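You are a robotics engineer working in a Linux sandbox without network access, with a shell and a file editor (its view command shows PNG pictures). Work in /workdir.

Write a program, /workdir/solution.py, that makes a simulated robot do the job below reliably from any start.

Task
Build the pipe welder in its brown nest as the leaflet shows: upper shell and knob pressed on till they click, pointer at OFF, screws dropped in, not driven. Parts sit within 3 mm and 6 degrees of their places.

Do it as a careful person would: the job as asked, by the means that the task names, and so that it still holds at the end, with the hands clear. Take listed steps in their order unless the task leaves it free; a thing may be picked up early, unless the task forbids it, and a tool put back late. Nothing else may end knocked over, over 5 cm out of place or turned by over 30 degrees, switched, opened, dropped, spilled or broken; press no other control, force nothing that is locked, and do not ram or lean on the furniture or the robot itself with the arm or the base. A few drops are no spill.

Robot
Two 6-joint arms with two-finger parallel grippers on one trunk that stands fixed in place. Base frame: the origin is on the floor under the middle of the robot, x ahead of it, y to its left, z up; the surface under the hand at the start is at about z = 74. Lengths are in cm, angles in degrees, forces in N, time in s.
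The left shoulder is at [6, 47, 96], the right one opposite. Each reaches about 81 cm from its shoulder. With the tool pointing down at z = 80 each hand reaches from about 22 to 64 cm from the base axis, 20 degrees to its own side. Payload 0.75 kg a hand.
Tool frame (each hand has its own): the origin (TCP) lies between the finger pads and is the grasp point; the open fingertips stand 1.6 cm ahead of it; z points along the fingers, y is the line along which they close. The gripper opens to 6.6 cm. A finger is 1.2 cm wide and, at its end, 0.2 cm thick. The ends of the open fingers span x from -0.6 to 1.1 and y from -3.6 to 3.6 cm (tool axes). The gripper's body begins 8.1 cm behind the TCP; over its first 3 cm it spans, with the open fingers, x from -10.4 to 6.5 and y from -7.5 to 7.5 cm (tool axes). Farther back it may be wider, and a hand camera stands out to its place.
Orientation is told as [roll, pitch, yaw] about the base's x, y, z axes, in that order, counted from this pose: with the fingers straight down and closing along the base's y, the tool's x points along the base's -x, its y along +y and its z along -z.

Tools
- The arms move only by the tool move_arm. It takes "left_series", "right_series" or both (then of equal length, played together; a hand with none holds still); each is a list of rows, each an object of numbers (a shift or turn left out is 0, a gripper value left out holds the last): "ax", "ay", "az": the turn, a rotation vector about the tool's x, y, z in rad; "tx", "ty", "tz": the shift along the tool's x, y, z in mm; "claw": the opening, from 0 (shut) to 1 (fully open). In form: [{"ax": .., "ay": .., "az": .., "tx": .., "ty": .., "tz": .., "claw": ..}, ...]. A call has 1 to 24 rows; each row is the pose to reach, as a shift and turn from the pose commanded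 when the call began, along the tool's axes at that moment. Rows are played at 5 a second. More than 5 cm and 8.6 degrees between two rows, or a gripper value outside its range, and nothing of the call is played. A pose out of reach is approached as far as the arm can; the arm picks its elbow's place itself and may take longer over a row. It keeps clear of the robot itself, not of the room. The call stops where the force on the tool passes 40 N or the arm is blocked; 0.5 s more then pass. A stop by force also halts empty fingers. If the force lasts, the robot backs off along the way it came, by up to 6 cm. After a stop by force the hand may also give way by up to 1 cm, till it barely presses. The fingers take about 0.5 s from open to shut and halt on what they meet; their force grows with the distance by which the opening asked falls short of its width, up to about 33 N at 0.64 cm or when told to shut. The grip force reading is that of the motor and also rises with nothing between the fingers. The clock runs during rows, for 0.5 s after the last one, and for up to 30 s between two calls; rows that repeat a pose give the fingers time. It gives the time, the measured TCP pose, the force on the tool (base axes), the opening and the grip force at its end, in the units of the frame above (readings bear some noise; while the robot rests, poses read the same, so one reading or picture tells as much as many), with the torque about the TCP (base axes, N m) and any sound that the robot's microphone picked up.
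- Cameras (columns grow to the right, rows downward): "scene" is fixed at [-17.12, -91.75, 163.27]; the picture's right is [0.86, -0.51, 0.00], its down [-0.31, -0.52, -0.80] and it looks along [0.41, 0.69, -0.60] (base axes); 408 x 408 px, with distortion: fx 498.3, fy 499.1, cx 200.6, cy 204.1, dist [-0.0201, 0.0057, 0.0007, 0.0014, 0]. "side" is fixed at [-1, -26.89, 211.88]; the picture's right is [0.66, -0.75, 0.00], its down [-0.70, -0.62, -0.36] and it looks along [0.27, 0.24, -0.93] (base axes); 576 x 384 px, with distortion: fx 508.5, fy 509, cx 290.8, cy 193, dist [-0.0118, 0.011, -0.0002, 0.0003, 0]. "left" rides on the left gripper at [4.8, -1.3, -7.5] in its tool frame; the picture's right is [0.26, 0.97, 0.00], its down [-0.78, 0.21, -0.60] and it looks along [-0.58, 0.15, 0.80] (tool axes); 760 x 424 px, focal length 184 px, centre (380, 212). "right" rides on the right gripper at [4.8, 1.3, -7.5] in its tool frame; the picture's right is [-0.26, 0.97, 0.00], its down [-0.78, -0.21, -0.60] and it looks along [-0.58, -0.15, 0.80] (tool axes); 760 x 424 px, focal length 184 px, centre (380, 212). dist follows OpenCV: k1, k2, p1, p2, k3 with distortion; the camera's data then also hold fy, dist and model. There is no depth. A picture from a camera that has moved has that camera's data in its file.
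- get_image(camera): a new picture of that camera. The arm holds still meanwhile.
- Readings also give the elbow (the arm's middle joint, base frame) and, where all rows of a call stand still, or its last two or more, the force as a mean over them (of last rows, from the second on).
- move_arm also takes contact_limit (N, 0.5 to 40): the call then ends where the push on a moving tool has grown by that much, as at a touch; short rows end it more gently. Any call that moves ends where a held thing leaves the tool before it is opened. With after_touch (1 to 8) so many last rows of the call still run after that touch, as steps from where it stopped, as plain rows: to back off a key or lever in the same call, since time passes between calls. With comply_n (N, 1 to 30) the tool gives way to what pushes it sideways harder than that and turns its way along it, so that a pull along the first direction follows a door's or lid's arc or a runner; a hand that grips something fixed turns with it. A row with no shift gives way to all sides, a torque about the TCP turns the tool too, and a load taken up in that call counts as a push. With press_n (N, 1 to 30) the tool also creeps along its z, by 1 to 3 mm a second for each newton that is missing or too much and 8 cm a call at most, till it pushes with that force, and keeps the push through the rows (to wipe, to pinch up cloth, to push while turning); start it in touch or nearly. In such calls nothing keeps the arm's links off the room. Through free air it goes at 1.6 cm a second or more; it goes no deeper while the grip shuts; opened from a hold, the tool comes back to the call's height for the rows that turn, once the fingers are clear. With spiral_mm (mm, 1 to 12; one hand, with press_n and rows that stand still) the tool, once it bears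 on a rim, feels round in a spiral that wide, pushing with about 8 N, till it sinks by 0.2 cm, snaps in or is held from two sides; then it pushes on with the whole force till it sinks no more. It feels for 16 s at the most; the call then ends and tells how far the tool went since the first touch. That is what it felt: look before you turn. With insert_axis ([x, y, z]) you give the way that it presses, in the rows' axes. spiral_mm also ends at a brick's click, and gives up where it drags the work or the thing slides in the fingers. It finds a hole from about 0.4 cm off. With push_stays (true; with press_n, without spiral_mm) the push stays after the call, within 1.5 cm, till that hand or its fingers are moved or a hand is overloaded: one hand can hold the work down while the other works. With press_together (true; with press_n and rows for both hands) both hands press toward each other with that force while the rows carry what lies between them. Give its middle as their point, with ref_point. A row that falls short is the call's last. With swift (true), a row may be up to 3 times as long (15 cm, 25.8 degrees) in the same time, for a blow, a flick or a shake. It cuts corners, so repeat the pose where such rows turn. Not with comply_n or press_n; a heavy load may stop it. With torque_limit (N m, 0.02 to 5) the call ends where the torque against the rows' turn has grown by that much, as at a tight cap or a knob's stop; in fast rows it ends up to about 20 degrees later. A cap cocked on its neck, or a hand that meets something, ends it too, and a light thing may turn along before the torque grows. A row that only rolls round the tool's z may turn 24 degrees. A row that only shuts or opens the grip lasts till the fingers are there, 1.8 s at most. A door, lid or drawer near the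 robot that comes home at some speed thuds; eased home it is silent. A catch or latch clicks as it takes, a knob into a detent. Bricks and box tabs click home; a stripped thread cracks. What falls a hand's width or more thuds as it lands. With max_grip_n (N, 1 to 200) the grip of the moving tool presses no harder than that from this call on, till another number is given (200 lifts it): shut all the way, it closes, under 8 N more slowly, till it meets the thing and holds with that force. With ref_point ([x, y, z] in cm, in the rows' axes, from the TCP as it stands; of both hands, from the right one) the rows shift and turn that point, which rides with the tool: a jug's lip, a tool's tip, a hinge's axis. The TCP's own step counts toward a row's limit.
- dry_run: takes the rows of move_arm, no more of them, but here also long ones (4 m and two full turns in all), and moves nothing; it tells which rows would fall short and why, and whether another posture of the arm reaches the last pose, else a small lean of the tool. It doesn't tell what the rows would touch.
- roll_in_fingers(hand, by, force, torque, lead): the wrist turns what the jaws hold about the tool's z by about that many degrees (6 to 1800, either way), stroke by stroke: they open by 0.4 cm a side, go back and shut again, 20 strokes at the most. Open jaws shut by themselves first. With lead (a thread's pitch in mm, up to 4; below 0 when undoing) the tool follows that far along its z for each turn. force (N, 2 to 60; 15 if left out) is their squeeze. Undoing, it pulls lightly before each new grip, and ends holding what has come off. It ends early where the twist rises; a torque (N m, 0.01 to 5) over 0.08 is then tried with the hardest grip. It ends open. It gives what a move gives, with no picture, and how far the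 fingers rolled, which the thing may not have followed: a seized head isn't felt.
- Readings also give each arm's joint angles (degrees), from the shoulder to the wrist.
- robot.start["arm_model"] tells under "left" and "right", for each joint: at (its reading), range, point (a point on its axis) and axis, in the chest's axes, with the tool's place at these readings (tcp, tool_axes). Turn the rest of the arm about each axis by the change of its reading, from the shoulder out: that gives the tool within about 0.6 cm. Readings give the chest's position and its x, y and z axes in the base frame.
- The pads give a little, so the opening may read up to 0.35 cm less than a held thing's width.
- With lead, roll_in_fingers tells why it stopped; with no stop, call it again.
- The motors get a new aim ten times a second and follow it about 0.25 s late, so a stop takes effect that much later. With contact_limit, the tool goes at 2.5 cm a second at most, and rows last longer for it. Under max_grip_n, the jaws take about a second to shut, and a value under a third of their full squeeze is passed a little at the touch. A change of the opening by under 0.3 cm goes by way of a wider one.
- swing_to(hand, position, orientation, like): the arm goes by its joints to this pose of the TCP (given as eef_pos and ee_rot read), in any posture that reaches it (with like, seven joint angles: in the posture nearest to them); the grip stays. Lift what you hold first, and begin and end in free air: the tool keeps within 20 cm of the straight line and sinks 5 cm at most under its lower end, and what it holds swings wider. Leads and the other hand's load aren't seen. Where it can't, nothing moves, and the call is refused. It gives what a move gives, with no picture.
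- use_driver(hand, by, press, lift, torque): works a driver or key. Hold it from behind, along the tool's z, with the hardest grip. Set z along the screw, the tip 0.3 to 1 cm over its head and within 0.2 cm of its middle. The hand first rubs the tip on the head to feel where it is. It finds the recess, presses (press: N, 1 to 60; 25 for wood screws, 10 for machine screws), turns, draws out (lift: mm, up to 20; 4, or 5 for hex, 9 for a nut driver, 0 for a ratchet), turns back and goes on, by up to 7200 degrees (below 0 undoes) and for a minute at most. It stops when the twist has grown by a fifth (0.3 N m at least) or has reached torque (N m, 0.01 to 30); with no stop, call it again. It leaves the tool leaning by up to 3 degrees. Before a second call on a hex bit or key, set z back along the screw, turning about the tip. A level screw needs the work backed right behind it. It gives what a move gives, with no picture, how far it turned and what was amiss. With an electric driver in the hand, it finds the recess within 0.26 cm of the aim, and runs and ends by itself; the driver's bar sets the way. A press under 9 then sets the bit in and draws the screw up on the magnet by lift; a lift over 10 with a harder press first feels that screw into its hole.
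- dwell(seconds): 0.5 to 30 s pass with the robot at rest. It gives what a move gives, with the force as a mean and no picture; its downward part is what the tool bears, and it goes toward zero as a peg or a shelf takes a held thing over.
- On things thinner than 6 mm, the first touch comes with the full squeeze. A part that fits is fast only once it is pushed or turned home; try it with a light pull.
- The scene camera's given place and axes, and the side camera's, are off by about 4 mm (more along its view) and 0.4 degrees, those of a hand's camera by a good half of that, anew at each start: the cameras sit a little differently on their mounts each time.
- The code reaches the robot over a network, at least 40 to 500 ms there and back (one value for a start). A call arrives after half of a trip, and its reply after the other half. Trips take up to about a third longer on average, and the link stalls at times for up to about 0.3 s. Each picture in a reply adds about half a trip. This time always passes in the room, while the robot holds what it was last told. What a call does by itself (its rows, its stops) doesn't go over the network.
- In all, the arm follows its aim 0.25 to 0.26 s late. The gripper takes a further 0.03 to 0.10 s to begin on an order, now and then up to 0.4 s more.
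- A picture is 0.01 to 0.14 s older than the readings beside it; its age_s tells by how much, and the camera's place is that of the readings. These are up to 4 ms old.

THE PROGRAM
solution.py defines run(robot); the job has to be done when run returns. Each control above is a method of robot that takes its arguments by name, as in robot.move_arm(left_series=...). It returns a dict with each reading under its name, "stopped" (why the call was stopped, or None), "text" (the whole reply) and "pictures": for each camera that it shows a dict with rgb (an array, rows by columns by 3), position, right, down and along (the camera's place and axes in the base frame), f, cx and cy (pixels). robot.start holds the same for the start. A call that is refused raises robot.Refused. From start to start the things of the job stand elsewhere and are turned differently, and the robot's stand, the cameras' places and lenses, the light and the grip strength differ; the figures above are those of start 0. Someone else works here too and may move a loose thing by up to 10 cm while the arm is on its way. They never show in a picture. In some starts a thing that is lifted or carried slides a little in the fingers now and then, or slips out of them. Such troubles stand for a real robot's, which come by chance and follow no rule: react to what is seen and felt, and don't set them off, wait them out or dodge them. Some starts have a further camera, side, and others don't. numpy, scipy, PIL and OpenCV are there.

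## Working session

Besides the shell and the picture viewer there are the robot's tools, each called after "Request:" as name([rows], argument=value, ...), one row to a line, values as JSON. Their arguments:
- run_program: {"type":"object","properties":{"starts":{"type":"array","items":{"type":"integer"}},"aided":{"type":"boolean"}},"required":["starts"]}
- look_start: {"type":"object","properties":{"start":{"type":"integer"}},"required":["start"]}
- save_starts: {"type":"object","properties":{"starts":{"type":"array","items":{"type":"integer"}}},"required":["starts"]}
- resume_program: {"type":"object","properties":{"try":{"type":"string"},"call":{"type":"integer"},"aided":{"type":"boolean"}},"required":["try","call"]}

Start 0 reads:
clock: 0.0
left_eef_pos: [37.77, 17.82, 99.97]
left_ee_rot: [0.7, 0.6, -0.2]
left_contact_force: [0.1, -0.4, -0.5]
left_moment: [0.0, 0.01, 0.01]
left_finger_gap: 6.61
left_grip_force: 0.1
left_joint angles: [42.6, 15.3, 0.0, 81.3, -0.1, 84.4, 42.4]
left_elbow: [15.99, 37.8, 123.41]
right_eef_pos: [26.33, -11.89, 108.22]
right_ee_rot: [-0.8, 0.4, 0.2]
right_contact_force: [-0.2, 0.3, -0.1]
right_moment: [-0.02, -0.04, 0.0]
right_finger_gap: 6.61
right_grip_force: 0.0
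right_joint angles: [59.9, 10.1, 0.0, 72.8, 0.0, 98.0, 59.7]
right_elbow: [11.59, -37.39, 124.5]
chest position: [-0.02, 0.04, 96.0]
chest axes: [[1.0, 0.0, 0.0], [0.0, 1.0, 0.0], [0.0, 0.0, 1.0]]
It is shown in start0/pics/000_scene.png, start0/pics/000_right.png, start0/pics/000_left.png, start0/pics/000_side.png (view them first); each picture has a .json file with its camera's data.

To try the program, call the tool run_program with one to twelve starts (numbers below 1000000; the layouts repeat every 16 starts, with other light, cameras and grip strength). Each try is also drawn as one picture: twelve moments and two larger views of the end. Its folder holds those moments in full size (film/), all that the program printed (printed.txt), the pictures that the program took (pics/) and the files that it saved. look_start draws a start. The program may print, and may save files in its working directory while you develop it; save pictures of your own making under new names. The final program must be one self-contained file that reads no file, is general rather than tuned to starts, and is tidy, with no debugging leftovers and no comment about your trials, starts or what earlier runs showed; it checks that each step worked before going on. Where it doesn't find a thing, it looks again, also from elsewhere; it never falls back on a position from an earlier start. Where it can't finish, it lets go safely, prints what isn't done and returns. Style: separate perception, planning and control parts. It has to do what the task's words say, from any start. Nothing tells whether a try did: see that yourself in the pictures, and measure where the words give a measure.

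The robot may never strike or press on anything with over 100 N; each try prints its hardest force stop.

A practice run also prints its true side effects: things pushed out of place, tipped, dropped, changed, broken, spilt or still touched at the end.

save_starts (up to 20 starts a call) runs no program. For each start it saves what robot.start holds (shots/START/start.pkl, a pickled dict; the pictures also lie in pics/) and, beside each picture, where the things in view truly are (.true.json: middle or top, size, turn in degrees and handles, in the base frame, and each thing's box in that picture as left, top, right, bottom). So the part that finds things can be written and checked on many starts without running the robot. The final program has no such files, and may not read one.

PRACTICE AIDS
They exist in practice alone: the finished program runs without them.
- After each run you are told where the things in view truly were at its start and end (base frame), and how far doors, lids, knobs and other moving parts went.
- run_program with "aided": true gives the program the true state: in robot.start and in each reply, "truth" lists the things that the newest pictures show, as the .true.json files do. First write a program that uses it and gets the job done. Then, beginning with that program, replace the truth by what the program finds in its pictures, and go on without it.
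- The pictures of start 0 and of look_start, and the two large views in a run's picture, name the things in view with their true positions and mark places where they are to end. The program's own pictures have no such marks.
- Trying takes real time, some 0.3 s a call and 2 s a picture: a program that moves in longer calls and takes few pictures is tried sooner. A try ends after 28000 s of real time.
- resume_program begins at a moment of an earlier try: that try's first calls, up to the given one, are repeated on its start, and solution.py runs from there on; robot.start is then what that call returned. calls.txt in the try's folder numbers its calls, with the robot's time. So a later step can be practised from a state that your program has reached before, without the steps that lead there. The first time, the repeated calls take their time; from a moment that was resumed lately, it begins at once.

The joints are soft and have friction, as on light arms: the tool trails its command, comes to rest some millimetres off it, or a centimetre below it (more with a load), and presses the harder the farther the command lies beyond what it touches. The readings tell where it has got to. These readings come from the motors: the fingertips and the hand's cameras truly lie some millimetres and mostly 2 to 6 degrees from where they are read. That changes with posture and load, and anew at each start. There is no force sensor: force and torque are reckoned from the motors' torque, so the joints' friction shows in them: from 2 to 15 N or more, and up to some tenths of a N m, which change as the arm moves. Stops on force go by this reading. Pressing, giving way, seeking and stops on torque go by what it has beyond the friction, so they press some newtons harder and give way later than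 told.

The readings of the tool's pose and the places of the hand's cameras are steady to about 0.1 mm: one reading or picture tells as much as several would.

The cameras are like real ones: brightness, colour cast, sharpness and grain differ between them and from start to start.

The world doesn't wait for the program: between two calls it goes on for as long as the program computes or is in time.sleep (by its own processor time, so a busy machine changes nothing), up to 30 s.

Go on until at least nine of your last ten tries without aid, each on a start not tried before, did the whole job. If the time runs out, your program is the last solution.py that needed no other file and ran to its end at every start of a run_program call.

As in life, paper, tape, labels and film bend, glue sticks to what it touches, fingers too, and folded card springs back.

```bash
cd /workdir; ls -laR . | head -50; cat start0/pics/*.json; nproc; free -g; python3 -V
```

```text
.:
total 16
drwxr-xr-x  4 agent agent 4096 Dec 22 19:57 .
drwxr-xr-x 22 root  root  4096 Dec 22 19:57 ..
drwxr-xr-x  2 agent agent 4096 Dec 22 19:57 pics
drwxr-xr-x  3 agent agent 4096 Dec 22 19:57 start0

./pics:
total 8
drwxr-xr-x 2 agent agent 4096 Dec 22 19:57 .
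drwxr-xr-x 4 agent agent 4096 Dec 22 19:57 ..

./start0:
total 12
drwxr-xr-x 3 agent agent 4096 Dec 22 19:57 .
drwxr-xr-x 4 agent agent 4096 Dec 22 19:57 ..
drwxr-xr-x 2 agent agent 4096 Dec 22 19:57 pics

./start0/pics:
total 1488
drwxr-xr-x 2 agent agent   4096 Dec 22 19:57 .
drwxr-xr-x 3 agent agent   4096 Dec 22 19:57 ..
-rw-r--r-- 1 agent agent    195 Jan  1  1970 000_left.json
-rw-r--r-- 1 agent agent 411701 Jan  1  1970 000_left.png
-rw-r--r-- 1 agent agent    199 Jan  1  1970 000_right.json
-rw-r--r-- 1 agent agent 478588 Jan  1  1970 000_right.png
-rw-r--r-- 1 agent agent    276 Jan  1  1970 000_scene.json
-rw-r--r-- 1 agent agent 241354 Jan  1  1970 000_scene.png
-rw-r--r-- 1 agent agent    274 Jan  1  1970 000_side.json
-rw-r--r-- 1 agent agent 362088 Jan  1  1970 000_side.png
{"position": [33.12, 16.54, 107.61], "right": [-0.2532, 0.9673, 0.013], "down": [0.7827, 0.1969, 0.5905], "along": [0.5686, 0.1597, -0.8069], "f": 183.9, "cx": 380.0, "cy": 212.0, "age_s": 0.043}{"position": [21.57, -10.57, 115.67], "right": [0.2515, 0.9677, -0.0166], "down": [0.7813, -0.1929, 0.5935], "along": [0.5711, -0.1623, -0.8047], "f": 183.9, "cx": 380.0, "cy": 212.0, "age_s": 0.019}{"position": [-17.12, -91.75, 163.27], "right": [0.8599, -0.5104, 0.0], "down": [-0.3074, -0.5179, -0.7983], "along": [0.4075, 0.6865, -0.6023], "f": 498.3, "cx": 200.6, "cy": 204.1, "fy": 499.1, "dist": [-0.0201, 0.0057, 0.0007, 0.0014, 0], "model": "radial", "age_s": 0.105}{"position": [-1.0, -26.89, 211.88], "right": [0.6616, -0.7499, 0.0], "down": [-0.7001, -0.6177, -0.3581], "along": [0.2686, 0.2369, -0.9337], "f": 508.5, "cx": 290.8, "cy": 193.0, "fy": 509.0, "dist": [-0.0118, 0.011, -0.0002, 0.0003, 0], "model": "radial", "age_s": 0.115}2
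               total        used        free      shared  buff/cache   available
Mem:               3           0           3           0           0           3
Swap:              0           0           0
Python 3.13.15
```

View /workdir/start0/pics/000_scene.png

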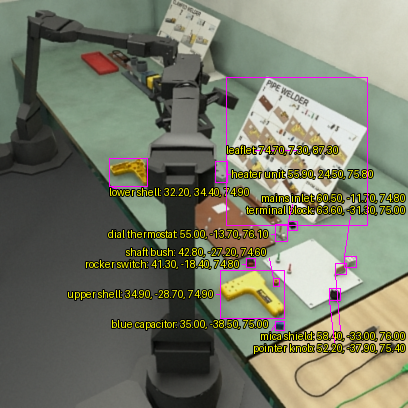

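View /workdir/start0/pics/000_right.png

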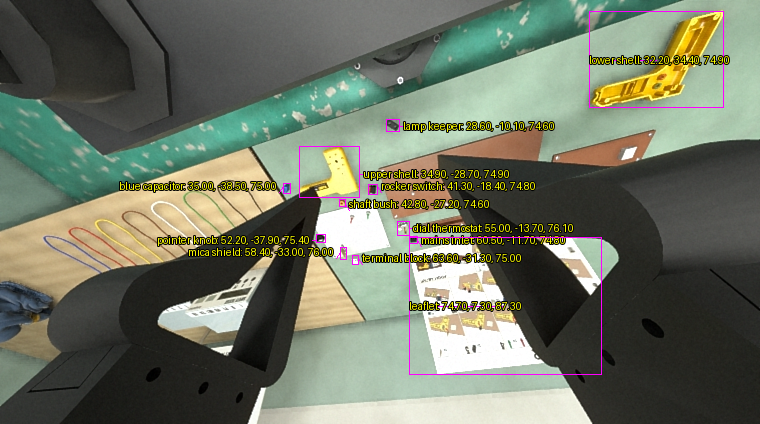

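View /workdir/start0/pics/000_left.png

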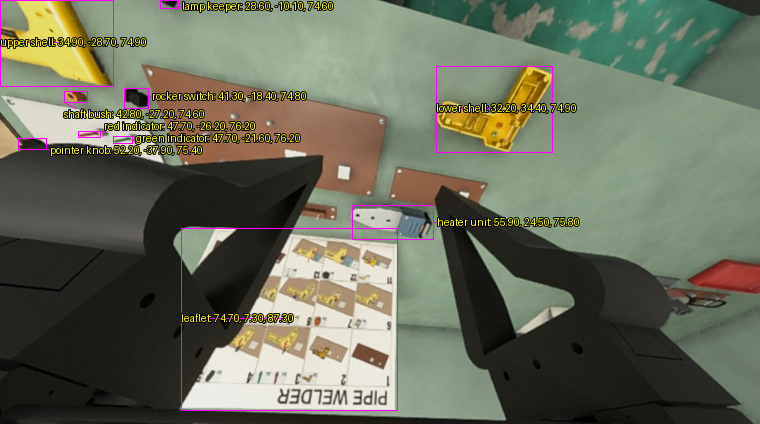

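View /workdir/start0/pics/000_side.png

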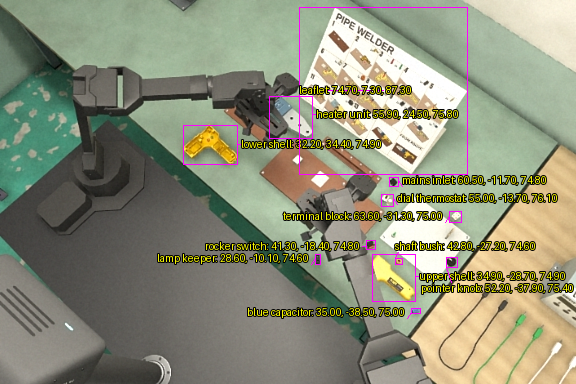

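Request:
save_starts(starts=[0,1,2,3,4,5,6,7,8,9,10,11,12,13,14,15])

```text
shots/0: start.pkl, pics/000_scene.true.json, pics/000_right.true.json, pics/000_left.true.json, pics/000_side.true.json
shots/1: start.pkl, pics/000_scene.true.json, pics/000_right.true.json, pics/000_left.true.json, pics/000_side.true.json
shots/2: start.pkl, pics/000_scene.true.json, pics/000_right.true.json, pics/000_left.true.json, pics/000_side.true.json
shots/3: start.pkl, pics/000_scene.true.json, pics/000_right.true.json, pics/000_left.true.json, pics/000_side.true.json
shots/4: start.pkl, pics/000_scene.true.json, pics/000_right.true.json, pics/000_left.true.json, pics/000_side.true.json
shots/5: start.pkl, pics/000_scene.true.json, pics/000_right.true.json, pics/000_left.true.json, pics/000_side.true.json
shots/6: start.pkl, pics/000_scene.true.json, pics/000_right.true.json, pics/000_left.true.json, pics/000_side.true.json
shots/7: start.pkl, pics/000_scene.true.json, pics/000_right.true.json, pics/000_left.true.json, pics/000_side.true.json
shots/8: start.pkl, pics/000_scene.true.json, pics/000_right.true.json, pics/000_left.true.json, pics/000_side.true.json
shots/9: start.pkl, pics/000_scene.true.json, pics/000_right.true.json, pics/000_left.true.json, pics/000_side.true.json
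shots/10: start.pkl, pics/000_scene.true.json, pics/000_right.true.json, pics/000_left.true.json, pics/000_side.true.json
shots/11: start.pkl, pics/000_scene.true.json, pics/000_right.true.json, pics/000_left.true.json, pics/000_side.true.json
shots/12: start.pkl, pics/000_scene.true.json, pics/000_right.true.json, pics/000_left.true.json, pics/000_side.true.json
shots/13: start.pkl, pics/000_scene.true.json, pics/000_right.true.json, pics/000_left.true.json, pics/000_side.true.json
shots/14: start.pkl, pics/000_scene.true.json, pics/000_right.true.json, pics/000_left.true.json, pics/000_side.true.json
shots/15: start.pkl, pics/000_scene.true.json, pics/000_right.true.json, pics/000_left.true.json, pics/000_side.true.json
```

```bash
cd /workdir; ls shots/0 shots/0/pics; cat shots/0/pics/000_side.true.json; echo; python3 -c "
import pickle
s=pickle.load(open('shots/0/start.pkl','rb'))
for k,v in s.items():
    if k=='pictures':
        for c,p in v.items(): print(c,{a:(b if a!='rgb' else b.shape) for a,b in p.items()})
    else: print(k,':',v)
"; pip list 2>/dev/null; which gcc g++ cc clang
```

```text
shots/0:
pics
start.pkl

shots/0/pics:
000_left.json
000_left.png
000_left.true.json
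000_right.json
000_right.png
000_right.true.json
000_scene.json
000_scene.png
000_scene.true.json
000_side.json
000_side.png
000_side.true.json
{"time_s": 0.0, "things": [{"name": "lower shell", "centre": [32.2, 34.4, 74.9], "size": [14.1, 11.1, 1.9], "yaw": -92.0, "tilt": 0, "foot_top_z": [74.0, 75.9], "box": [183, 125, 237, 164]}, {"name": "heater unit", "centre": [55.9, 24.5, 75.8], "size": [17.1, 5.5, 3.6], "yaw": 88.0, "tilt": 0, "foot_top_z": [74.0, 77.6], "box": [269, 96, 312, 138]}, {"name": "green indicator", "centre": [47.7, -21.6, 76.2], "size": [0.7, 0.7, 2.9], "yaw": -90.0, "tilt": 0, "foot_top_z": [74.8, 77.7]}, {"name": "red indicator", "centre": [47.7, -26.2, 76.2], "size": [0.7, 0.7, 2.9], "yaw": -90.0, "tilt": 0, "foot_top_z": [74.8, 77.7]}, {"name": "lamp keeper", "centre": [28.6, -10.1, 74.6], "size": [1.2, 2.6, 1.2], "yaw": -45.0, "tilt": 0, "foot_top_z": [74.0, 75.2], "box": [315, 254, 320, 264]}, {"name": "shaft bush", "centre": [42.8, -27.2, 74.6], "size": [1.4, 1.4, 1.2], "yaw": -102.0, "tilt": 0, "foot_top_z": [74.0, 75.2], "box": [395, 258, 402, 264]}, {"name": "dial thermostat", "centre": [55.0, -13.7, 76.1], "size": [2.0, 3.0, 4.2], "yaw": -174.0, "tilt": 0, "foot_top_z": [74.0, 78.2], "box": [381, 194, 393, 206]}, {"name": "terminal block", "centre": [63.6, -31.3, 75.0], "size": [1.6, 2.2, 2.0], "yaw": 81.0, "tilt": 0, "foot_top_z": [74.0, 76.0], "box": [449, 211, 461, 222]}, {"name": "blue capacitor", "centre": [35.0, -38.5, 75.0], "size": [0.8, 1.8, 2.0], "yaw": -126.0, "tilt": 0, "foot_top_z": [74.0, 76.0], "box": [411, 308, 420, 313]}, {"name": "rocker switch", "centre": [41.3, -18.4, 74.8], "size": [1.9, 2.1, 1.6], "yaw": -116.0, "tilt": 0, "foot_top_z": [74.0, 75.5], "box": [366, 240, 375, 249]}, {"name": "mains inlet", "centre": [60.5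, -11.7, 74.8], "size": [1.5, 2.1, 1.6], "yaw": 171.0, "tilt": 0, "foot_top_z": [74.0, 75.5], "box": [389, 177, 398, 186]}, {"name": "mica shield", "centre": [58.4, -33.0, 76.0], "size": [0.2, 3.2, 2.8], "yaw": -90.0, "tilt": 0, "foot_top_z": [74.6, 77.4]}, {"name": "upper shell", "centre": [34.9, -28.7, 74.9], "size": [14.1, 11.1, 1.9], "yaw": -90.0, "tilt": 0, "foot_top_z": [74.0, 75.9], "box": [372, 254, 415, 301]}, {"name": "pointer knob", "centre": [52.2, -37.9, 75.4], "size": [2.6, 2.6, 1.6], "yaw": 94.0, "tilt": 0, "foot_top_z": [74.6, 76.2], "box": [446, 257, 457, 267]}, {"name": "leaflet", "centre": [74.7, 7.3, 87.3], "size": [42.0, 19.3, 26.5], "yaw": -87.0, "tilt": 0, "foot_top_z": [74.0, 100.5], "box": [299, 7, 467, 174]}]}
stopped : None
text : clock: 0.0
left_eef_pos: [37.77, 17.82, 99.97]
left_ee_rot: [0.7, 0.6, -0.2]
left_contact_force: [0.1, -0.4, -0.5]
left_moment: [0.0, 0.01, 0.01]
left_finger_gap: 6.61
left_grip_force: 0.1
left_joint angles: [42.6, 15.3, 0.0, 81.3, -0.1, 84.4, 42.4]
left_elbow: [15.99, 37.8, 123.41]
right_eef_pos: [26.33, -11.89, 108.22]
right_ee_rot: [-0.8, 0.4, 0.2]
right_contact_force: [-0.2, 0.3, -0.1]
right_moment: [-0.02, -0.04, 0.0]
right_finger_gap: 6.61
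right_grip_force: 0.0
right_joint angles: [59.9, 10.1, 0.0, 72.8, 0.0, 98.0, 59.7]
right_elbow: [11.59, -37.39, 124.5]
chest position: [-0.02, 0.04, 96.0]
chest axes: [[1.0, 0.0, 0.0], [0.0, 1.0, 0.0], [0.0, 0.0, 1.0]]
clock : 0.0
left_eef_pos : [37.77, 17.82, 99.97]
left_ee_rot : [0.7, 0.6, -0.2]
left_contact_force : [0.1, -0.4, -0.5]
left_moment : [0.0, 0.01, 0.01]
left_finger_gap : 6.61
left_grip_force : 0.1
left_joint angles : [42.6, 15.3, 0.0, 81.3, -0.1, 84.4, 42.4]
left_elbow : [15.99, 37.8, 123.41]
right_eef_pos : [26.33, -11.89, 108.22]
right_ee_rot : [-0.8, 0.4, 0.2]
right_contact_force : [-0.2, 0.3, -0.1]
right_moment : [-0.02, -0.04, 0.0]
right_finger_gap : 6.61
right_grip_force : 0.0
right_joint angles : [59.9, 10.1, 0.0, 72.8, 0.0, 98.0, 59.7]
right_elbow : [11.59, -37.39, 124.5]
chest position : [-0.02, 0.04, 96.0]
chest axes : [[1.0, 0.0, 0.0], [0.0, 1.0, 0.0], [0.0, 0.0, 1.0]]
scene {'position': array([-17.12, -91.75, 163.27]), 'right': array([ 0.8599, -0.5104,  0.    ]), 'down': array([-0.3074, -0.5179, -0.7983]), 'along': array([ 0.4075,  0.6865, -0.6023]), 'f': 498.3, 'cx': 200.6, 'cy': 204.1, 'fy': 499.1, 'dist': array([-0.0201,  0.0057,  0.0007,  0.0014,  0.    ]), 'model': 'radial', 'age_s': 0.105, 'rgb': (408, 408, 3)}
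right {'position': array([ 21.57, -10.57, 115.67]), 'right': array([ 0.2515,  0.9677, -0.0166]), 'down': array([ 0.7813, -0.1929,  0.5935]), 'along': array([ 0.5711, -0.1623, -0.8047]), 'f': 183.9, 'cx': 380.0, 'cy': 212.0, 'age_s': 0.019, 'rgb': (424, 760, 3)}
left {'position': array([ 33.12,  16.54, 107.61]), 'right': array([-0.2532,  0.9673,  0.013 ]), 'down': array([0.7827, 0.1969, 0.5905]), 'along': array([ 0.5686,  0.1597, -0.8069]), 'f': 183.9, 'cx': 380.0, 'cy': 212.0, 'age_s': 0.043, 'rgb': (424, 760, 3)}
side {'position': array([ -1.  , -26.89, 211.88]), 'right': array([ 0.6616, -0.7499,  0.    ]), 'down': array([-0.7001, -0.6177, -0.3581]), 'along': array([ 0.2686,  0.2369, -0.9337]), 'f': 508.5, 'cx': 290.8, 'cy': 193.0, 'fy': 509.0, 'dist': array([-0.0118,  0.011 , -0.0002,  0.0003,  0.    ]), 'model': 'radial', 'age_s': 0.115, 'rgb': (384, 576, 3)}
arm_model : {'left': {'at': [42.61, 15.27, 0.0, 81.3, -0.09, 84.36, 42.39], 'range': [[-175.0, 175.0], [-104.0, 70.0], [0.0, 0.0], [2.0, 178.0], [-175.0, 175.0], [-105.0, 126.0], [-175.0, 175.0]], 'point': [[6.0, 47.0, -4.8], [6.0, 47.0, 0.0], [6.0, 47.0, 0.0], [16.04, 37.76, 27.37], [30.66, 24.31, 25.09], [37.97, 17.58, 23.94], [37.86, 17.71, 13.47]], 'axis': [[0.0, 0.0, -1.0], [0.6771, 0.7359, 0.0], [0.0, 0.0, 0.0], [0.6771, 0.7359, 0.0], [-0.7311, 0.6726, 0.1144], [0.6772, 0.7358, 0.0016], [0.0109, -0.0122, 0.9999]], 'slides': [False, False, False, False, False, False, False], 'tcp': [37.76, 17.83, 3.97], 'tool_axes': [[-0.9999, 0.0033, 0.0101], [0.0034, 0.9999, 0.0122], [-0.0101, 0.0122, -0.9999]]}, 'right': {'at': [59.93, 10.08, 0.0, 72.81, 0.0, 98.01, 59.67], 'range': [[-175.0, 175.0], [-104.0, 70.0], [0.0, 0.0], [2.0, 178.0], [-175.0, 175.0], [-105.0, 126.0], [-175.0, 175.0]], 'point': [[6.0, -47.0, -4.81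], [6.0, -47.0, 0.0], [6.0, -47.0, 0.0], [11.57, -37.38, 28.5], [21.51, -20.21, 30.97], [26.48, -11.62, 32.21], [26.4, -11.76, 21.73]], 'axis': [[0.0, 0.0, 1.0], [-0.8655, 0.501, 0.0], [0.0, 0.0, 0.0], [-0.8655, 0.501, 0.0], [0.4971, 0.8588, 0.1237], [-0.8654, 0.501, 0.0], [-0.0079, -0.0137, -0.9999]], 'slides': [False, False, False, False, False, False, False], 'tcp': [26.33, -11.89, 12.24], 'tool_axes': [[-1.0, -0.0038, 0.0072], [-0.0039, 0.9999, -0.0137], [-0.0071, -0.0137, -0.9999]]}}which: no gcc in (/usr/local/sbin:/usr/local/bin:/usr/sbin:/usr/bin:/sbin:/bin)
which: no g++ in (/usr/local/sbin:/usr/local/bin:/usr/sbin:/usr/bin:/sbin:/bin)
which: no cc in (/usr/local/sbin:/usr/local/bin:/usr/sbin:/usr/bin:/sbin:/bin)
which: no clang in (/usr/local/sbin:/usr/local/bin:/usr/sbin:/usr/bin:/sbin:/bin)
```

```bash
cd /workdir; mkdir -p v; python3 -c "
import cv2,numpy as np
ims=[cv2.imread(f'shots/{s}/pics/000_side.png') for s in range(16)]
print([i.shape for i in ims])
for k in range(2):
    ii=[cv2.resize(i,(576,384)) for i in ims[k*8:k*8+8]]
    cv2.imwrite(f'v/side{k}.png',np.vstack([np.hstack(ii[r*2:r*2+2]) for r in range(4)]))
"
```

```text
[(384, 576, 3), (384, 576, 3), (384, 576, 3), (384, 576, 3), (384, 576, 3), (384, 576, 3), (384, 576, 3), (384, 576, 3), (384, 576, 3), (384, 576, 3), (384, 576, 3), (384, 576, 3), (384, 576, 3), (384, 576, 3), (384, 576, 3), (384, 576, 3)]
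```

View /workdir/v/side0.png

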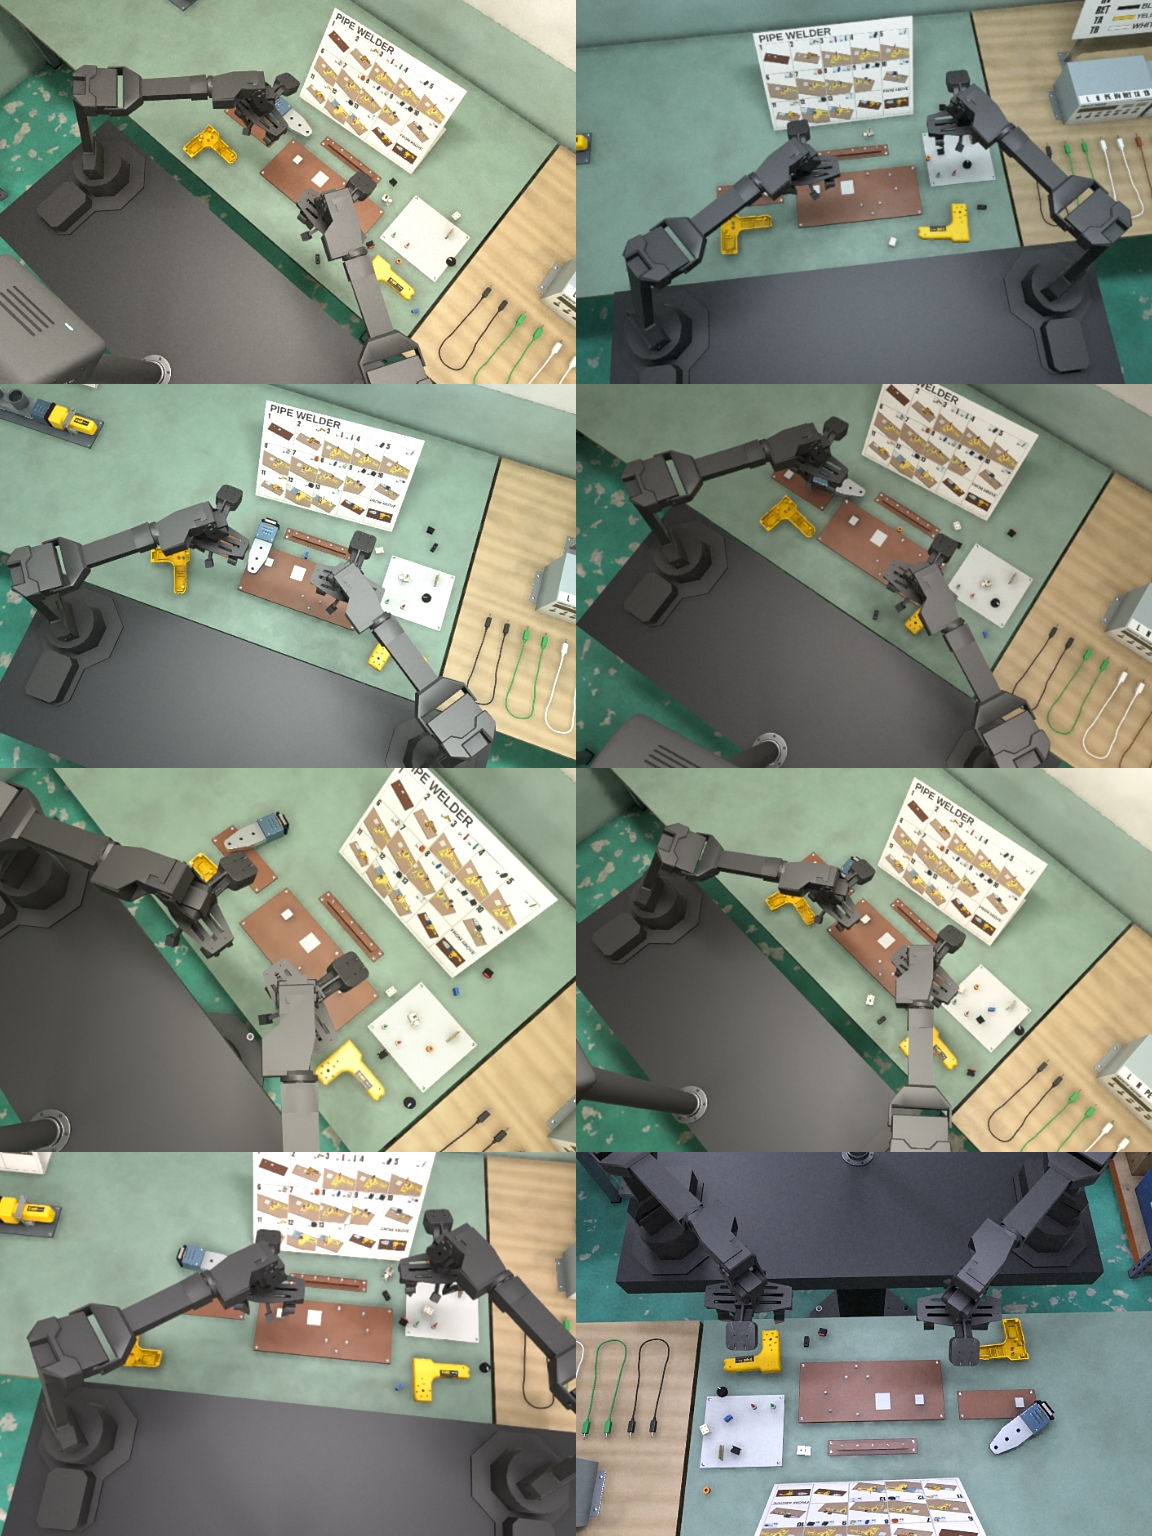

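View /workdir/v/side1.png

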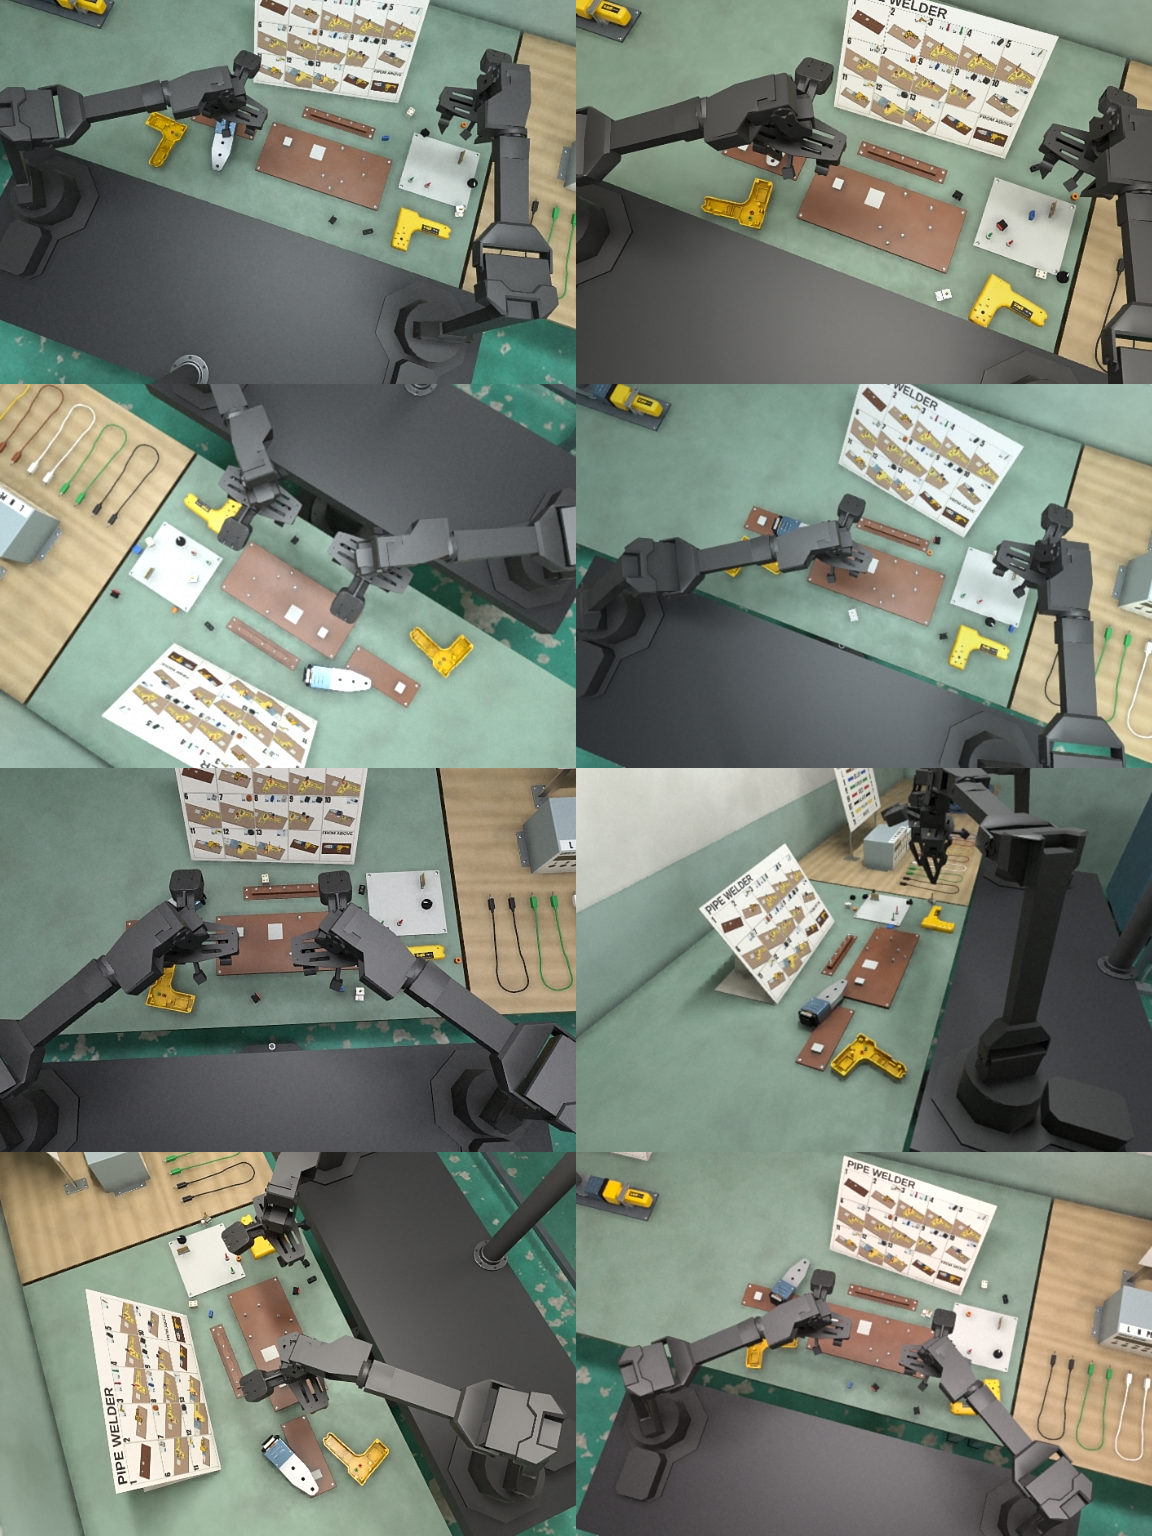

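```bash
cd /workdir; python3 -c "
import json,glob
for s in range(7,16):
    th={}
    for f in glob.glob(f'shots/{s}/pics/*.true.json'):
        for t in json.load(open(f))['things']: th[t['name']]=t
    print('---',s)
    for n,t in sorted(th.items()): print('  ',n,t.get('centre'),t.get('yaw'),t.get('tilt'),t.get('foot_top_z'),{k:v for k,v in t.items() if k not in ('name','centre','size','yaw','tilt','foot_top_z','box')})
"
```

```text
--- 7
   black test lead [38.7, -52.6, 74.2] None None None {'corners': [[49.8, -55.2, 74.6], [49.8, -50.0, 74.6], [30.3, -50.1, 74.2], [30.4, -55.6, 74.2]], 'top_z': 74.6}
   black test plug [52.1, -50.0, 74.6] -90.0 90 [74.0, 75.2] {}
   blue capacitor [50.5, -32.0, 75.6] -141.0 0 [74.6, 76.6] {}
   dial thermostat [58.3, -14.0, 76.1] -2.0 0 [74.0, 78.2] {}
   green indicator [47.7, -21.6, 76.2] -90.0 0 [74.8, 77.7] {}
   heater unit [54.5, 36.6, 75.9] 124.0 10 [72.8, 79.1] {}
   lamp keeper [31.1, -14.1, 74.6] 85.0 0 [74.0, 75.2] {}
   lower shell [32.3, 33.8, 74.9] -86.0 0 [74.0, 75.9] {}
   mains inlet [57.9, -29.7, 75.4] 157.0 0 [74.6, 76.1] {}
   mica shield [58.4, -33.0, 76.0] -90.0 0 [74.6, 77.4] {}
   pointer knob [43.6, -34.3, 75.1] -125.0 16 [73.9, 76.4] {}
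   red indicator [47.7, -26.2, 76.2] -90.0 0 [74.8, 77.7] {}
   rocker switch [28.7, -10.0, 74.8] -15.0 0 [74.0, 75.5] {}
   shaft bush [66.6, -35.8, 74.6] -168.0 0 [74.0, 75.2] {}
   terminal block [53.1, -37.1, 75.6] 117.0 0 [74.6, 76.6] {}
   upper shell [33.9, -27.6, 74.9] -85.0 0 [74.0, 75.9] {}
--- 8
   black test plug [47.1, -65.0, 74.6] -90.0 90 [74.0, 75.2] {}
   blue capacitor [52.2, -26.8, 75.0] 19.0 0 [74.0, 76.0] {}
   dial thermostat [38.3, -51.1, 76.4] 112.0 13 [74.0, 78.9] {}
   green indicator [42.7, -36.6, 76.2] -90.0 0 [74.8, 77.7] {}
   heater unit [36.4, 15.2, 75.9] 8.0 8 [73.0, 78.9] {}
   lamp keeper [25.5, -29.7, 74.6] -149.0 0 [74.0, 75.2] {}
   leaflet [69.6, -5.0, 87.3] -80.0 0 [74.0, 100.5] {}
   lower shell [30.8, 32.6, 74.9] 174.0 0 [74.0, 75.9] {}
   mains inlet [25.4, -20.0, 74.8] 70.0 0 [74.0, 75.5] {}
   mica shield [53.4, -48.0, 76.0] -90.0 0 [74.6, 77.4] {}
   pointer knob [47.4, -52.7, 75.4] -164.0 0 [74.6, 76.2] {}
   red indicator [42.7, -41.2, 76.2] -90.0 0 [74.8, 77.7] {}
   rocker switch [57.4, -36.9, 75.1] -45.0 23 [73.9, 76.4] {}
   shaft bush [63.3, -46.6, 74.6] -110.0 0 [74.0, 75.2] {}
   terminal block [61.8, -31.3, 75.0] 74.0 0 [74.0, 76.0] {}
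   upper shell [29.2, -43.3, 74.9] -89.0 0 [74.0, 75.9] {}
--- 9
   blue capacitor [45.4, -39.0, 75.6] 99.0 0 [74.6, 76.6] {}
   dial thermostat [22.2, -26.3, 76.1] 34.0 0 [74.0, 78.2] {}
   green indicator [37.7, -31.6, 76.2] -90.0 0 [74.8, 77.7] {}
   heater unit [44.0, 20.0, 75.8] 6.0 0 [74.0, 77.6] {}
   lamp keeper [57.3, -37.2, 74.6] -140.0 0 [74.0, 75.2] {}
   lower shell [25.8, 23.3, 74.9] 98.0 0 [74.0, 75.9] {}
   mains inlet [44.4, -22.4, 74.8] 168.0 0 [74.0, 75.5] {}
   mica shield [48.4, -43.0, 76.0] -90.0 0 [74.6, 77.4] {}
   pointer knob [34.8, -49.0, 75.1] -22.0 18 [73.8, 76.4] {}
   red indicator [37.7, -36.2, 76.2] -90.0 0 [74.8, 77.7] {}
   rocker switch [41.0, -33.5, 75.4] 146.0 0 [74.6, 76.1] {}
   shaft bush [53.4, -47.0, 74.6] 39.0 0 [74.0, 75.2] {}
   shell screw [47.7, -4.5, 75.7] -90.0 0 [74.4, 77.1] {}
   terminal block [33.5, -44.1, 75.0] -177.0 0 [74.0, 76.0] {}
   upper shell [23.4, -40.3, 74.9] -101.0 0 [74.0, 75.9] {}
--- 10
   blue capacitor [55.0, -39.8, 74.4] 91.0 90 [74.0, 74.8] {}
   dial thermostat [53.5, -22.8, 76.7] -152.0 0 [74.6, 78.8] {}
   green indicator [47.7, -21.6, 76.2] -90.0 0 [74.8, 77.7] {}
   heater unit [55.0, 22.7, 75.8] -65.0 0 [74.0, 77.6] {}
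   lamp keeper [61.5, -12.2, 74.6] 168.0 0 [74.0, 75.2] {}
   lower shell [33.0, 40.2, 74.9] -102.0 0 [74.0, 75.9] {}
   mains inlet [30.3, -5.6, 74.8] -99.0 0 [74.0, 75.5] {}
   mica shield [58.4, -33.0, 76.0] -90.0 0 [74.6, 77.4] {}
   pointer knob [46.9, -31.0, 75.4] -126.0 0 [74.6, 76.2] {}
   red indicator [47.7, -26.2, 76.2] -90.0 0 [74.8, 77.7] {}
   rocker switch [67.8, -37.8, 74.8] -177.0 0 [74.0, 75.5] {}
   shaft bush [62.9, -22.2, 74.6] -85.0 90 [73.7, 75.6] {}
   terminal block [51.4, -37.5, 75.6] -27.0 0 [74.6, 76.6] {}
   upper shell [34.0, -29.4, 74.9] -94.0 0 [74.0, 75.9] {}
--- 11
   black test plug [47.1, -60.0, 74.6] -90.0 90 [74.0, 75.2] {}
   blue capacitor [38.7, -46.2, 75.3] 97.0 25 [74.0, 76.6] {}
   dial thermostat [27.5, -5.8, 76.1] 127.0 0 [74.0, 78.2] {}
   green indicator [42.7, -31.6, 76.2] -90.0 0 [74.8, 77.7] {}
   heater unit [43.5, 14.9, 76.4] 93.0 0 [74.6, 78.2] {}
   lamp keeper [57.6, -47.4, 75.0] -89.0 17 [74.0, 75.9] {}
   leaflet [72.4, -8.4, 87.3] -102.0 0 [74.0, 100.5] {}
   lower shell [30.6, 24.2, 74.9] -100.0 0 [74.0, 75.9] {}
   mains inlet [30.6, -30.1, 74.8] 29.0 0 [74.0, 75.5] {}
   mica shield [53.4, -43.0, 76.0] -90.0 0 [74.6, 77.4] {}
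   pointer knob [38.5, -40.6, 75.1] -119.0 15 [73.9, 76.3] {}
   red indicator [42.7, -36.2, 76.2] -90.0 0 [74.8, 77.7] {}
   rocker switch [55.2, -20.1, 74.8] 100.0 0 [74.0, 75.5] {}
   shaft bush [51.0, -19.4, 74.6] 139.0 0 [74.0, 75.2] {}
   terminal block [56.6, -36.9, 75.6] 118.0 0 [74.6, 76.6] {}
   upper shell [29.6, -40.4, 74.9] -91.0 0 [74.0, 75.9] {}
--- 12
   blue capacitor [31.8, -20.4, 75.0] 176.0 0 [74.0, 76.0] {}
   dial thermostat [30.5, -24.9, 76.1] 86.0 0 [74.0, 78.2] {}
   green indicator [47.7, -31.6, 76.2] -90.0 0 [74.8, 77.7] {}
   heater unit [53.4, 19.8, 76.1] -57.0 2 [73.9, 78.2] {}
   lamp keeper [61.0, -21.6, 74.6] -46.0 0 [74.0, 75.2] {}
   lower shell [35.7, 19.0, 74.9] -14.0 0 [74.0, 75.9] {}
   mains inlet [57.1, -27.5, 74.7] 75.0 90 [74.0, 75.5] {}
   mica shield [58.4, -43.0, 76.0] -90.0 0 [74.6, 77.4] {}
   pointer knob [52.4, -43.5, 75.4] 83.0 0 [74.6, 76.2] {}
   red indicator [47.7, -36.2, 76.2] -90.0 0 [74.8, 77.7] {}
   rocker switch [30.8, 0.0, 74.8] -56.0 0 [74.0, 75.5] {}
   shaft bush [37.7, -49.6, 74.6] 154.0 0 [74.0, 75.2] {}
   terminal block [60.8, -3.3, 75.0] -87.0 0 [74.0, 76.0] {}
   upper shell [37.1, -39.5, 74.9] -88.0 0 [74.0, 75.9] {}
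--- 13
   blue capacitor [42.4, -12.2, 74.4] 8.0 90 [74.0, 74.8] {}
   dial thermostat [32.4, -34.1, 76.1] 49.0 0 [74.0, 78.2] {}
   heater unit [47.2, 28.9, 76.3] 77.0 10 [74.0, 78.5] {}
   lamp keeper [55.6, -32.9, 75.2] 13.0 0 [74.6, 75.8] {}
   lower shell [30.4, 42.9, 74.9] 162.0 0 [74.0, 75.9] {}
   mains inlet [57.6, -28.5, 75.1] -94.0 22 [74.0, 76.2] {}
   mica shield [53.4, -28.0, 76.0] -90.0 0 [74.6, 77.4] {}
   pointer knob [40.3, -30.1, 75.4] 73.0 0 [74.6, 76.2] {}
   red indicator [42.7, -21.2, 76.2] -90.0 0 [74.8, 77.7] {}
   rocker switch [62.0, -27.0, 74.8] -98.0 0 [74.0, 75.5] {}
   shaft bush [57.9, -19.0, 74.6] 93.0 90 [73.7, 75.6] {}
   terminal block [61.2, -19.9, 75.0] 91.0 0 [74.0, 76.0] {}
   upper shell [27.0, -22.9, 74.9] -91.0 0 [74.0, 75.9] {}
--- 14
   blue capacitor [52.7, -16.9, 75.0] -31.0 0 [74.0, 76.0] {}
   dial thermostat [44.2, -45.5, 76.1] -66.0 0 [74.0, 78.2] {}
   green indicator [42.7, -26.6, 76.2] -90.0 0 [74.8, 77.7] {}
   heater unit [48.0, 28.2, 76.2] -69.0 7 [74.0, 78.3] {}
   lamp keeper [23.0, -15.8, 74.6] -85.0 0 [74.0, 75.2] {}
   leaflet [71.1, 0.3, 87.3] -97.0 0 [74.0, 100.5] {}
   lower shell [32.1, 30.4, 74.9] -65.0 0 [74.0, 75.9] {}
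   mains inlet [22.5, -21.1, 74.8] 10.0 0 [74.0, 75.5] {}
   mica shield [53.4, -38.0, 76.0] -90.0 0 [74.6, 77.4] {}
   pointer knob [52.7, -42.1, 75.4] -23.0 0 [74.6, 76.2] {}
   rocker switch [28.5, -14.2, 74.8] 149.0 0 [74.0, 75.5] {}
   shaft bush [39.7, -29.6, 75.2] -84.0 0 [74.6, 75.8] {}
   terminal block [56.1, -21.3, 75.0] 73.0 0 [74.0, 76.0] {}
   upper shell [30.2, -35.2, 74.9] -88.0 0 [74.0, 75.9] {}
--- 15
   blue capacitor [29.6, 4.1, 75.0] -106.0 0 [74.0, 76.0] {}
   dial thermostat [56.0, -11.8, 76.1] -13.0 0 [74.0, 78.2] {}
   green indicator [47.7, -21.6, 76.2] -90.0 0 [74.8, 77.7] {}
   heater unit [54.8, 29.2, 76.0] 164.0 8 [72.9, 79.0] {}
   lamp keeper [66.4, -33.3, 74.6] -67.0 0 [74.0, 75.2] {}
   lower shell [33.5, 28.4, 74.9] -77.0 0 [74.0, 75.9] {}
   mains inlet [27.5, -15.5, 74.8] -67.0 0 [74.0, 75.5] {}
   mica shield [58.4, -33.0, 76.0] -90.0 0 [74.6, 77.4] {}
   pointer knob [49.2, -34.2, 75.4] -5.0 0 [74.6, 76.2] {}
   red indicator [47.7, -26.2, 76.2] -90.0 0 [74.8, 77.7] {}
   rocker switch [30.8, -2.7, 74.8] 149.0 0 [74.0, 75.5] {}
   shaft bush [58.8, -23.6, 75.2] -59.0 0 [74.6, 75.8] {}
   terminal block [68.9, -26.1, 75.0] -83.0 0 [74.0, 76.0] {}
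   upper shell [34.9, -30.6, 74.9] 105.0 0 [74.0, 75.9] {}
```

```bash
cd /workdir; cat > solution.py <<'EOF'
import numpy as np, os, sys, time, pickle
from scipy.spatial.transform import Rotation as Rot
R0=np.diag([-1.,1,-1])
def rot_of(rpy): return Rot.from_euler('xyz',rpy,degrees=True).as_matrix()@R0
def rpy_of(R): return Rot.from_matrix(R@R0.T).as_euler('xyz',degrees=True)
CAM={'left':(np.array([4.8,-1.3,-7.5]),np.array([[0.26,0.97,0],[-0.78,0.21,-0.60],[-0.58,0.15,0.80]]).T),
'right':(np.array([4.8,1.3,-7.5]),np.array([[-0.26,0.97,0],[-0.78,-0.21,-0.60],[-0.58,-0.15,0.80]]).T)}
def run(robot):
    print(os.getcwd(), os.listdir('.'), sys.version, os.cpu_count())
    print([a for a in dir(robot) if not a.startswith('_')])
    print(os.path.exists('/workdir/shots'))
    print([t['name'] for t in robot.start.get('truth',[])])
    for pos,rpy in [([45,12,92],[0,-20,0]),([50,12,88],[0,-30,0])]:
        try:
            r=robot.swing_to(hand='left',position=pos,orientation=rpy)
            print(r['text'])
            r=robot.get_image(camera='left')
            print(r['text'], r.keys())
        except robot.Refused as e: print('refused',e)
    r=robot.move_arm(left_series=[{'tz':-10}])
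    print(r['text'], r['pictures'].keys())
    r=robot.dry_run(left_series=[{'tz':-10}])
    print(r)
EOF
```

```text
(no output)
```

Request:
run_program(starts=[0], aided=true)

```text
start 0: the program ran to its end; ended at 4 s after 6 calls; force stops 0; side effects: none; picture: runs/002_start0/film.png
truly, at the start (base frame, cm): lower shell middle [32.2, 34.4, 74.9], turned -92.0 degrees; heater unit middle [55.9, 24.5, 75.8], turned 88.0 degrees; green indicator middle [47.7, -21.6, 76.2], turned -90.0 degrees; red indicator middle [47.7, -26.2, 76.2], turned -90.0 degrees; lamp keeper middle [28.6, -10.1, 74.6], turned -45.0 degrees; shaft bush middle [42.8, -27.2, 74.6], turned -102.0 degrees; dial thermostat middle [55.0, -13.7, 76.1], turned -174.0 degrees; terminal block middle [63.6, -31.3, 75.0], turned 81.0 degrees; blue capacitor middle [35.0, -38.5, 75.0], turned -126.0 degrees; rocker switch middle [41.3, -18.4, 74.8], turned -116.0 degrees; mains inlet middle [60.5, -11.7, 74.8], turned 171.0 degrees; mica shield middle [58.4, -33.0, 76.0], turned -90.0 degrees; upper shell middle [34.9, -28.7, 74.9], turned -90.0 degrees; pointer knob middle [52.2, -37.9, 75.4], turned 94.0 degrees; leaflet middle [74.7, 7.3, 87.3], turned -87.0 degrees
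truly, at the end (base frame, cm): lower shell middle [32.2, 34.4, 74.9], turned -92.0 degrees; heater unit middle [55.9, 24.5, 75.8], turned 88.0 degrees; lamp keeper middle [28.6, -10.1, 74.6], turned -45.0 degrees; shaft bush middle [42.8, -27.2, 74.6], turned -102.0 degrees; dial thermostat middle [55.0, -13.7, 76.1], turned -174.0 degrees; terminal block middle [63.6, -31.3, 75.0], turned 81.0 degrees; blue capacitor middle [35.0, -38.5, 75.0], turned -126.0 degrees; rocker switch middle [41.3, -18.4, 74.8], turned -116.0 degrees; mains inlet middle [60.5, -11.7, 74.8], turned 171.0 degrees; mica shield middle [58.4, -33.0, 76.0], turned -90.0 degrees; shell screw middle [57.7, 9.0, 75.7], turned -90.0 degrees; shell screw middle [57.7, 5.5, 75.7], turned -90.0 degrees; shell screw middle [57.7, 2.0, 75.7], turned -90.0 degrees; shell screw middle [57.7, -1.5, 75.7], turned -90.0 degrees; shell screw middle [57.7, -5.0, 75.7], turned -90.0 degrees; upper shell middle [34.9, -28.7, 74.9], turned -90.0 degrees
.0, 72.8, 0.0, 98.0, 59.7]
right_elbow: [11.59, -37.39, 124.5]
left joints allow a turn about the tool's z of: [230.0, -110.0]
chest position: [-0.02, 0.04, 96.0]
chest axes: [[1.0, 0.0, 0.0], [0.0, 1.0, 0.0], [0.0, 0.0, 1.0]] dict_keys([])
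{'stopped': None, 'text': 'every row is in reach', 'every row is in reach': '', 'truth': [{'name': 'lower shell', 'centre': [32.2, 34.4, 74.9], 'size': [14.1, 11.1, 1.9], 'yaw': -92.0, 'tilt': 0, 'foot_top_z': [74.0, 75.9]}, {'name': 'heater unit', 'centre': [55.9, 24.5, 75.8], 'size': [17.1, 5.5, 3.6], 'yaw': 88.0, 'tilt': 0, 'foot_top_z': [74.0, 77.6]}, {'name': 'lamp keeper', 'centre': [28.6, -10.1, 74.6], 'size': [1.2, 2.6, 1.2], 'yaw': -45.0, 'tilt': 0, 'foot_top_z': [74.0, 75.2]}, {'name': 'shaft bush', 'centre': [42.8, -27.2, 74.6], 'size': [1.4, 1.4, 1.2], 'yaw': -102.0, 'tilt': 0, 'foot_top_z': [74.0, 75.2]}, {'name': 'dial thermostat', 'centre': [55.0, -13.7, 76.1], 'size': [2.0, 3.0, 4.2], 'yaw': -174.0, 'tilt': 0, 'foot_top_z': [74.0, 78.2]}, {'name': 'terminal block', 'centre': [63.6, -31.3, 75.0], 'size': [1.6, 2.2, 2.0], 'yaw': 81.0, 'tilt': 0, 'foot_top_z': [74.0, 76.0]}, {'name': 'blue capacitor', 'centre': [35.0, -38.5, 75.0], 'size': [0.8, 1.8, 2.0], 'yaw': -126.0, 'tilt': 0, 'foot_top_z': [74.0, 76.0]}, {'name': 'rocker switch', 'centre': [41.3, -18.4, 74.8], 'size': [1.9, 2.1, 1.6], 'yaw': -116.0, 'tilt': 0, 'foot_top_z': [74.0, 75.5]}, {'name': 'mains inlet', 'centre': [60.5, -11.7, 74.8], 'size': [1.5, 2.1, 1.6], 'yaw': 171.0, 'tilt': 0, 'foot_top_z': [74.0, 75.5]}, {'name': 'mica shield', 'centre': [58.4, -33.0, 76.0], 'size': [0.2, 3.2, 2.8], 'yaw': -90.0, 'tilt': 0, 'foot_top_z': [74.6, 77.4]}, {'name': 'shell screw', 'centre': [57.7, 9.0, 75.7], 'size': [0.5, 0.6, 2.7], 'yaw': -90.0, 'tilt': 0, 'foot_top_z': [74.4, 77.1]}, {'name': 'shell screw', 'centre': [57.7, 5.5, 75.7], 'size': [0.5, 0.6, 2.7], 'yaw': -90.0, 'tilt': 0, 'foot_top_z': [74.4, 77.1]}, {'name': 'shell screw', 'centre': [57.7, 2.0, 75.7], 'size': [0.5, 0.6, 2.7], 'yaw': -90.0, 'tilt':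 0, 'foot_top_z': [74.4, 77.1]}, {'name': 'shell screw', 'centre': [57.7, -1.5, 75.7], 'size': [0.5, 0.6, 2.7], 'yaw': -90.0, 'tilt': 0, 'foot_top_z': [74.4, 77.1]}, {'name': 'shell screw', 'centre': [57.7, -5.0, 75.7], 'size': [0.5, 0.6, 2.7], 'yaw': -90.0, 'tilt': 0, 'foot_top_z': [74.4, 77.1]}, {'name': 'upper shell', 'centre': [34.9, -28.7, 74.9], 'size': [14.1, 11.1, 1.9], 'yaw': -90.0, 'tilt': 0, 'foot_top_z': [74.0, 75.9]}], 'pictures': {}}
```

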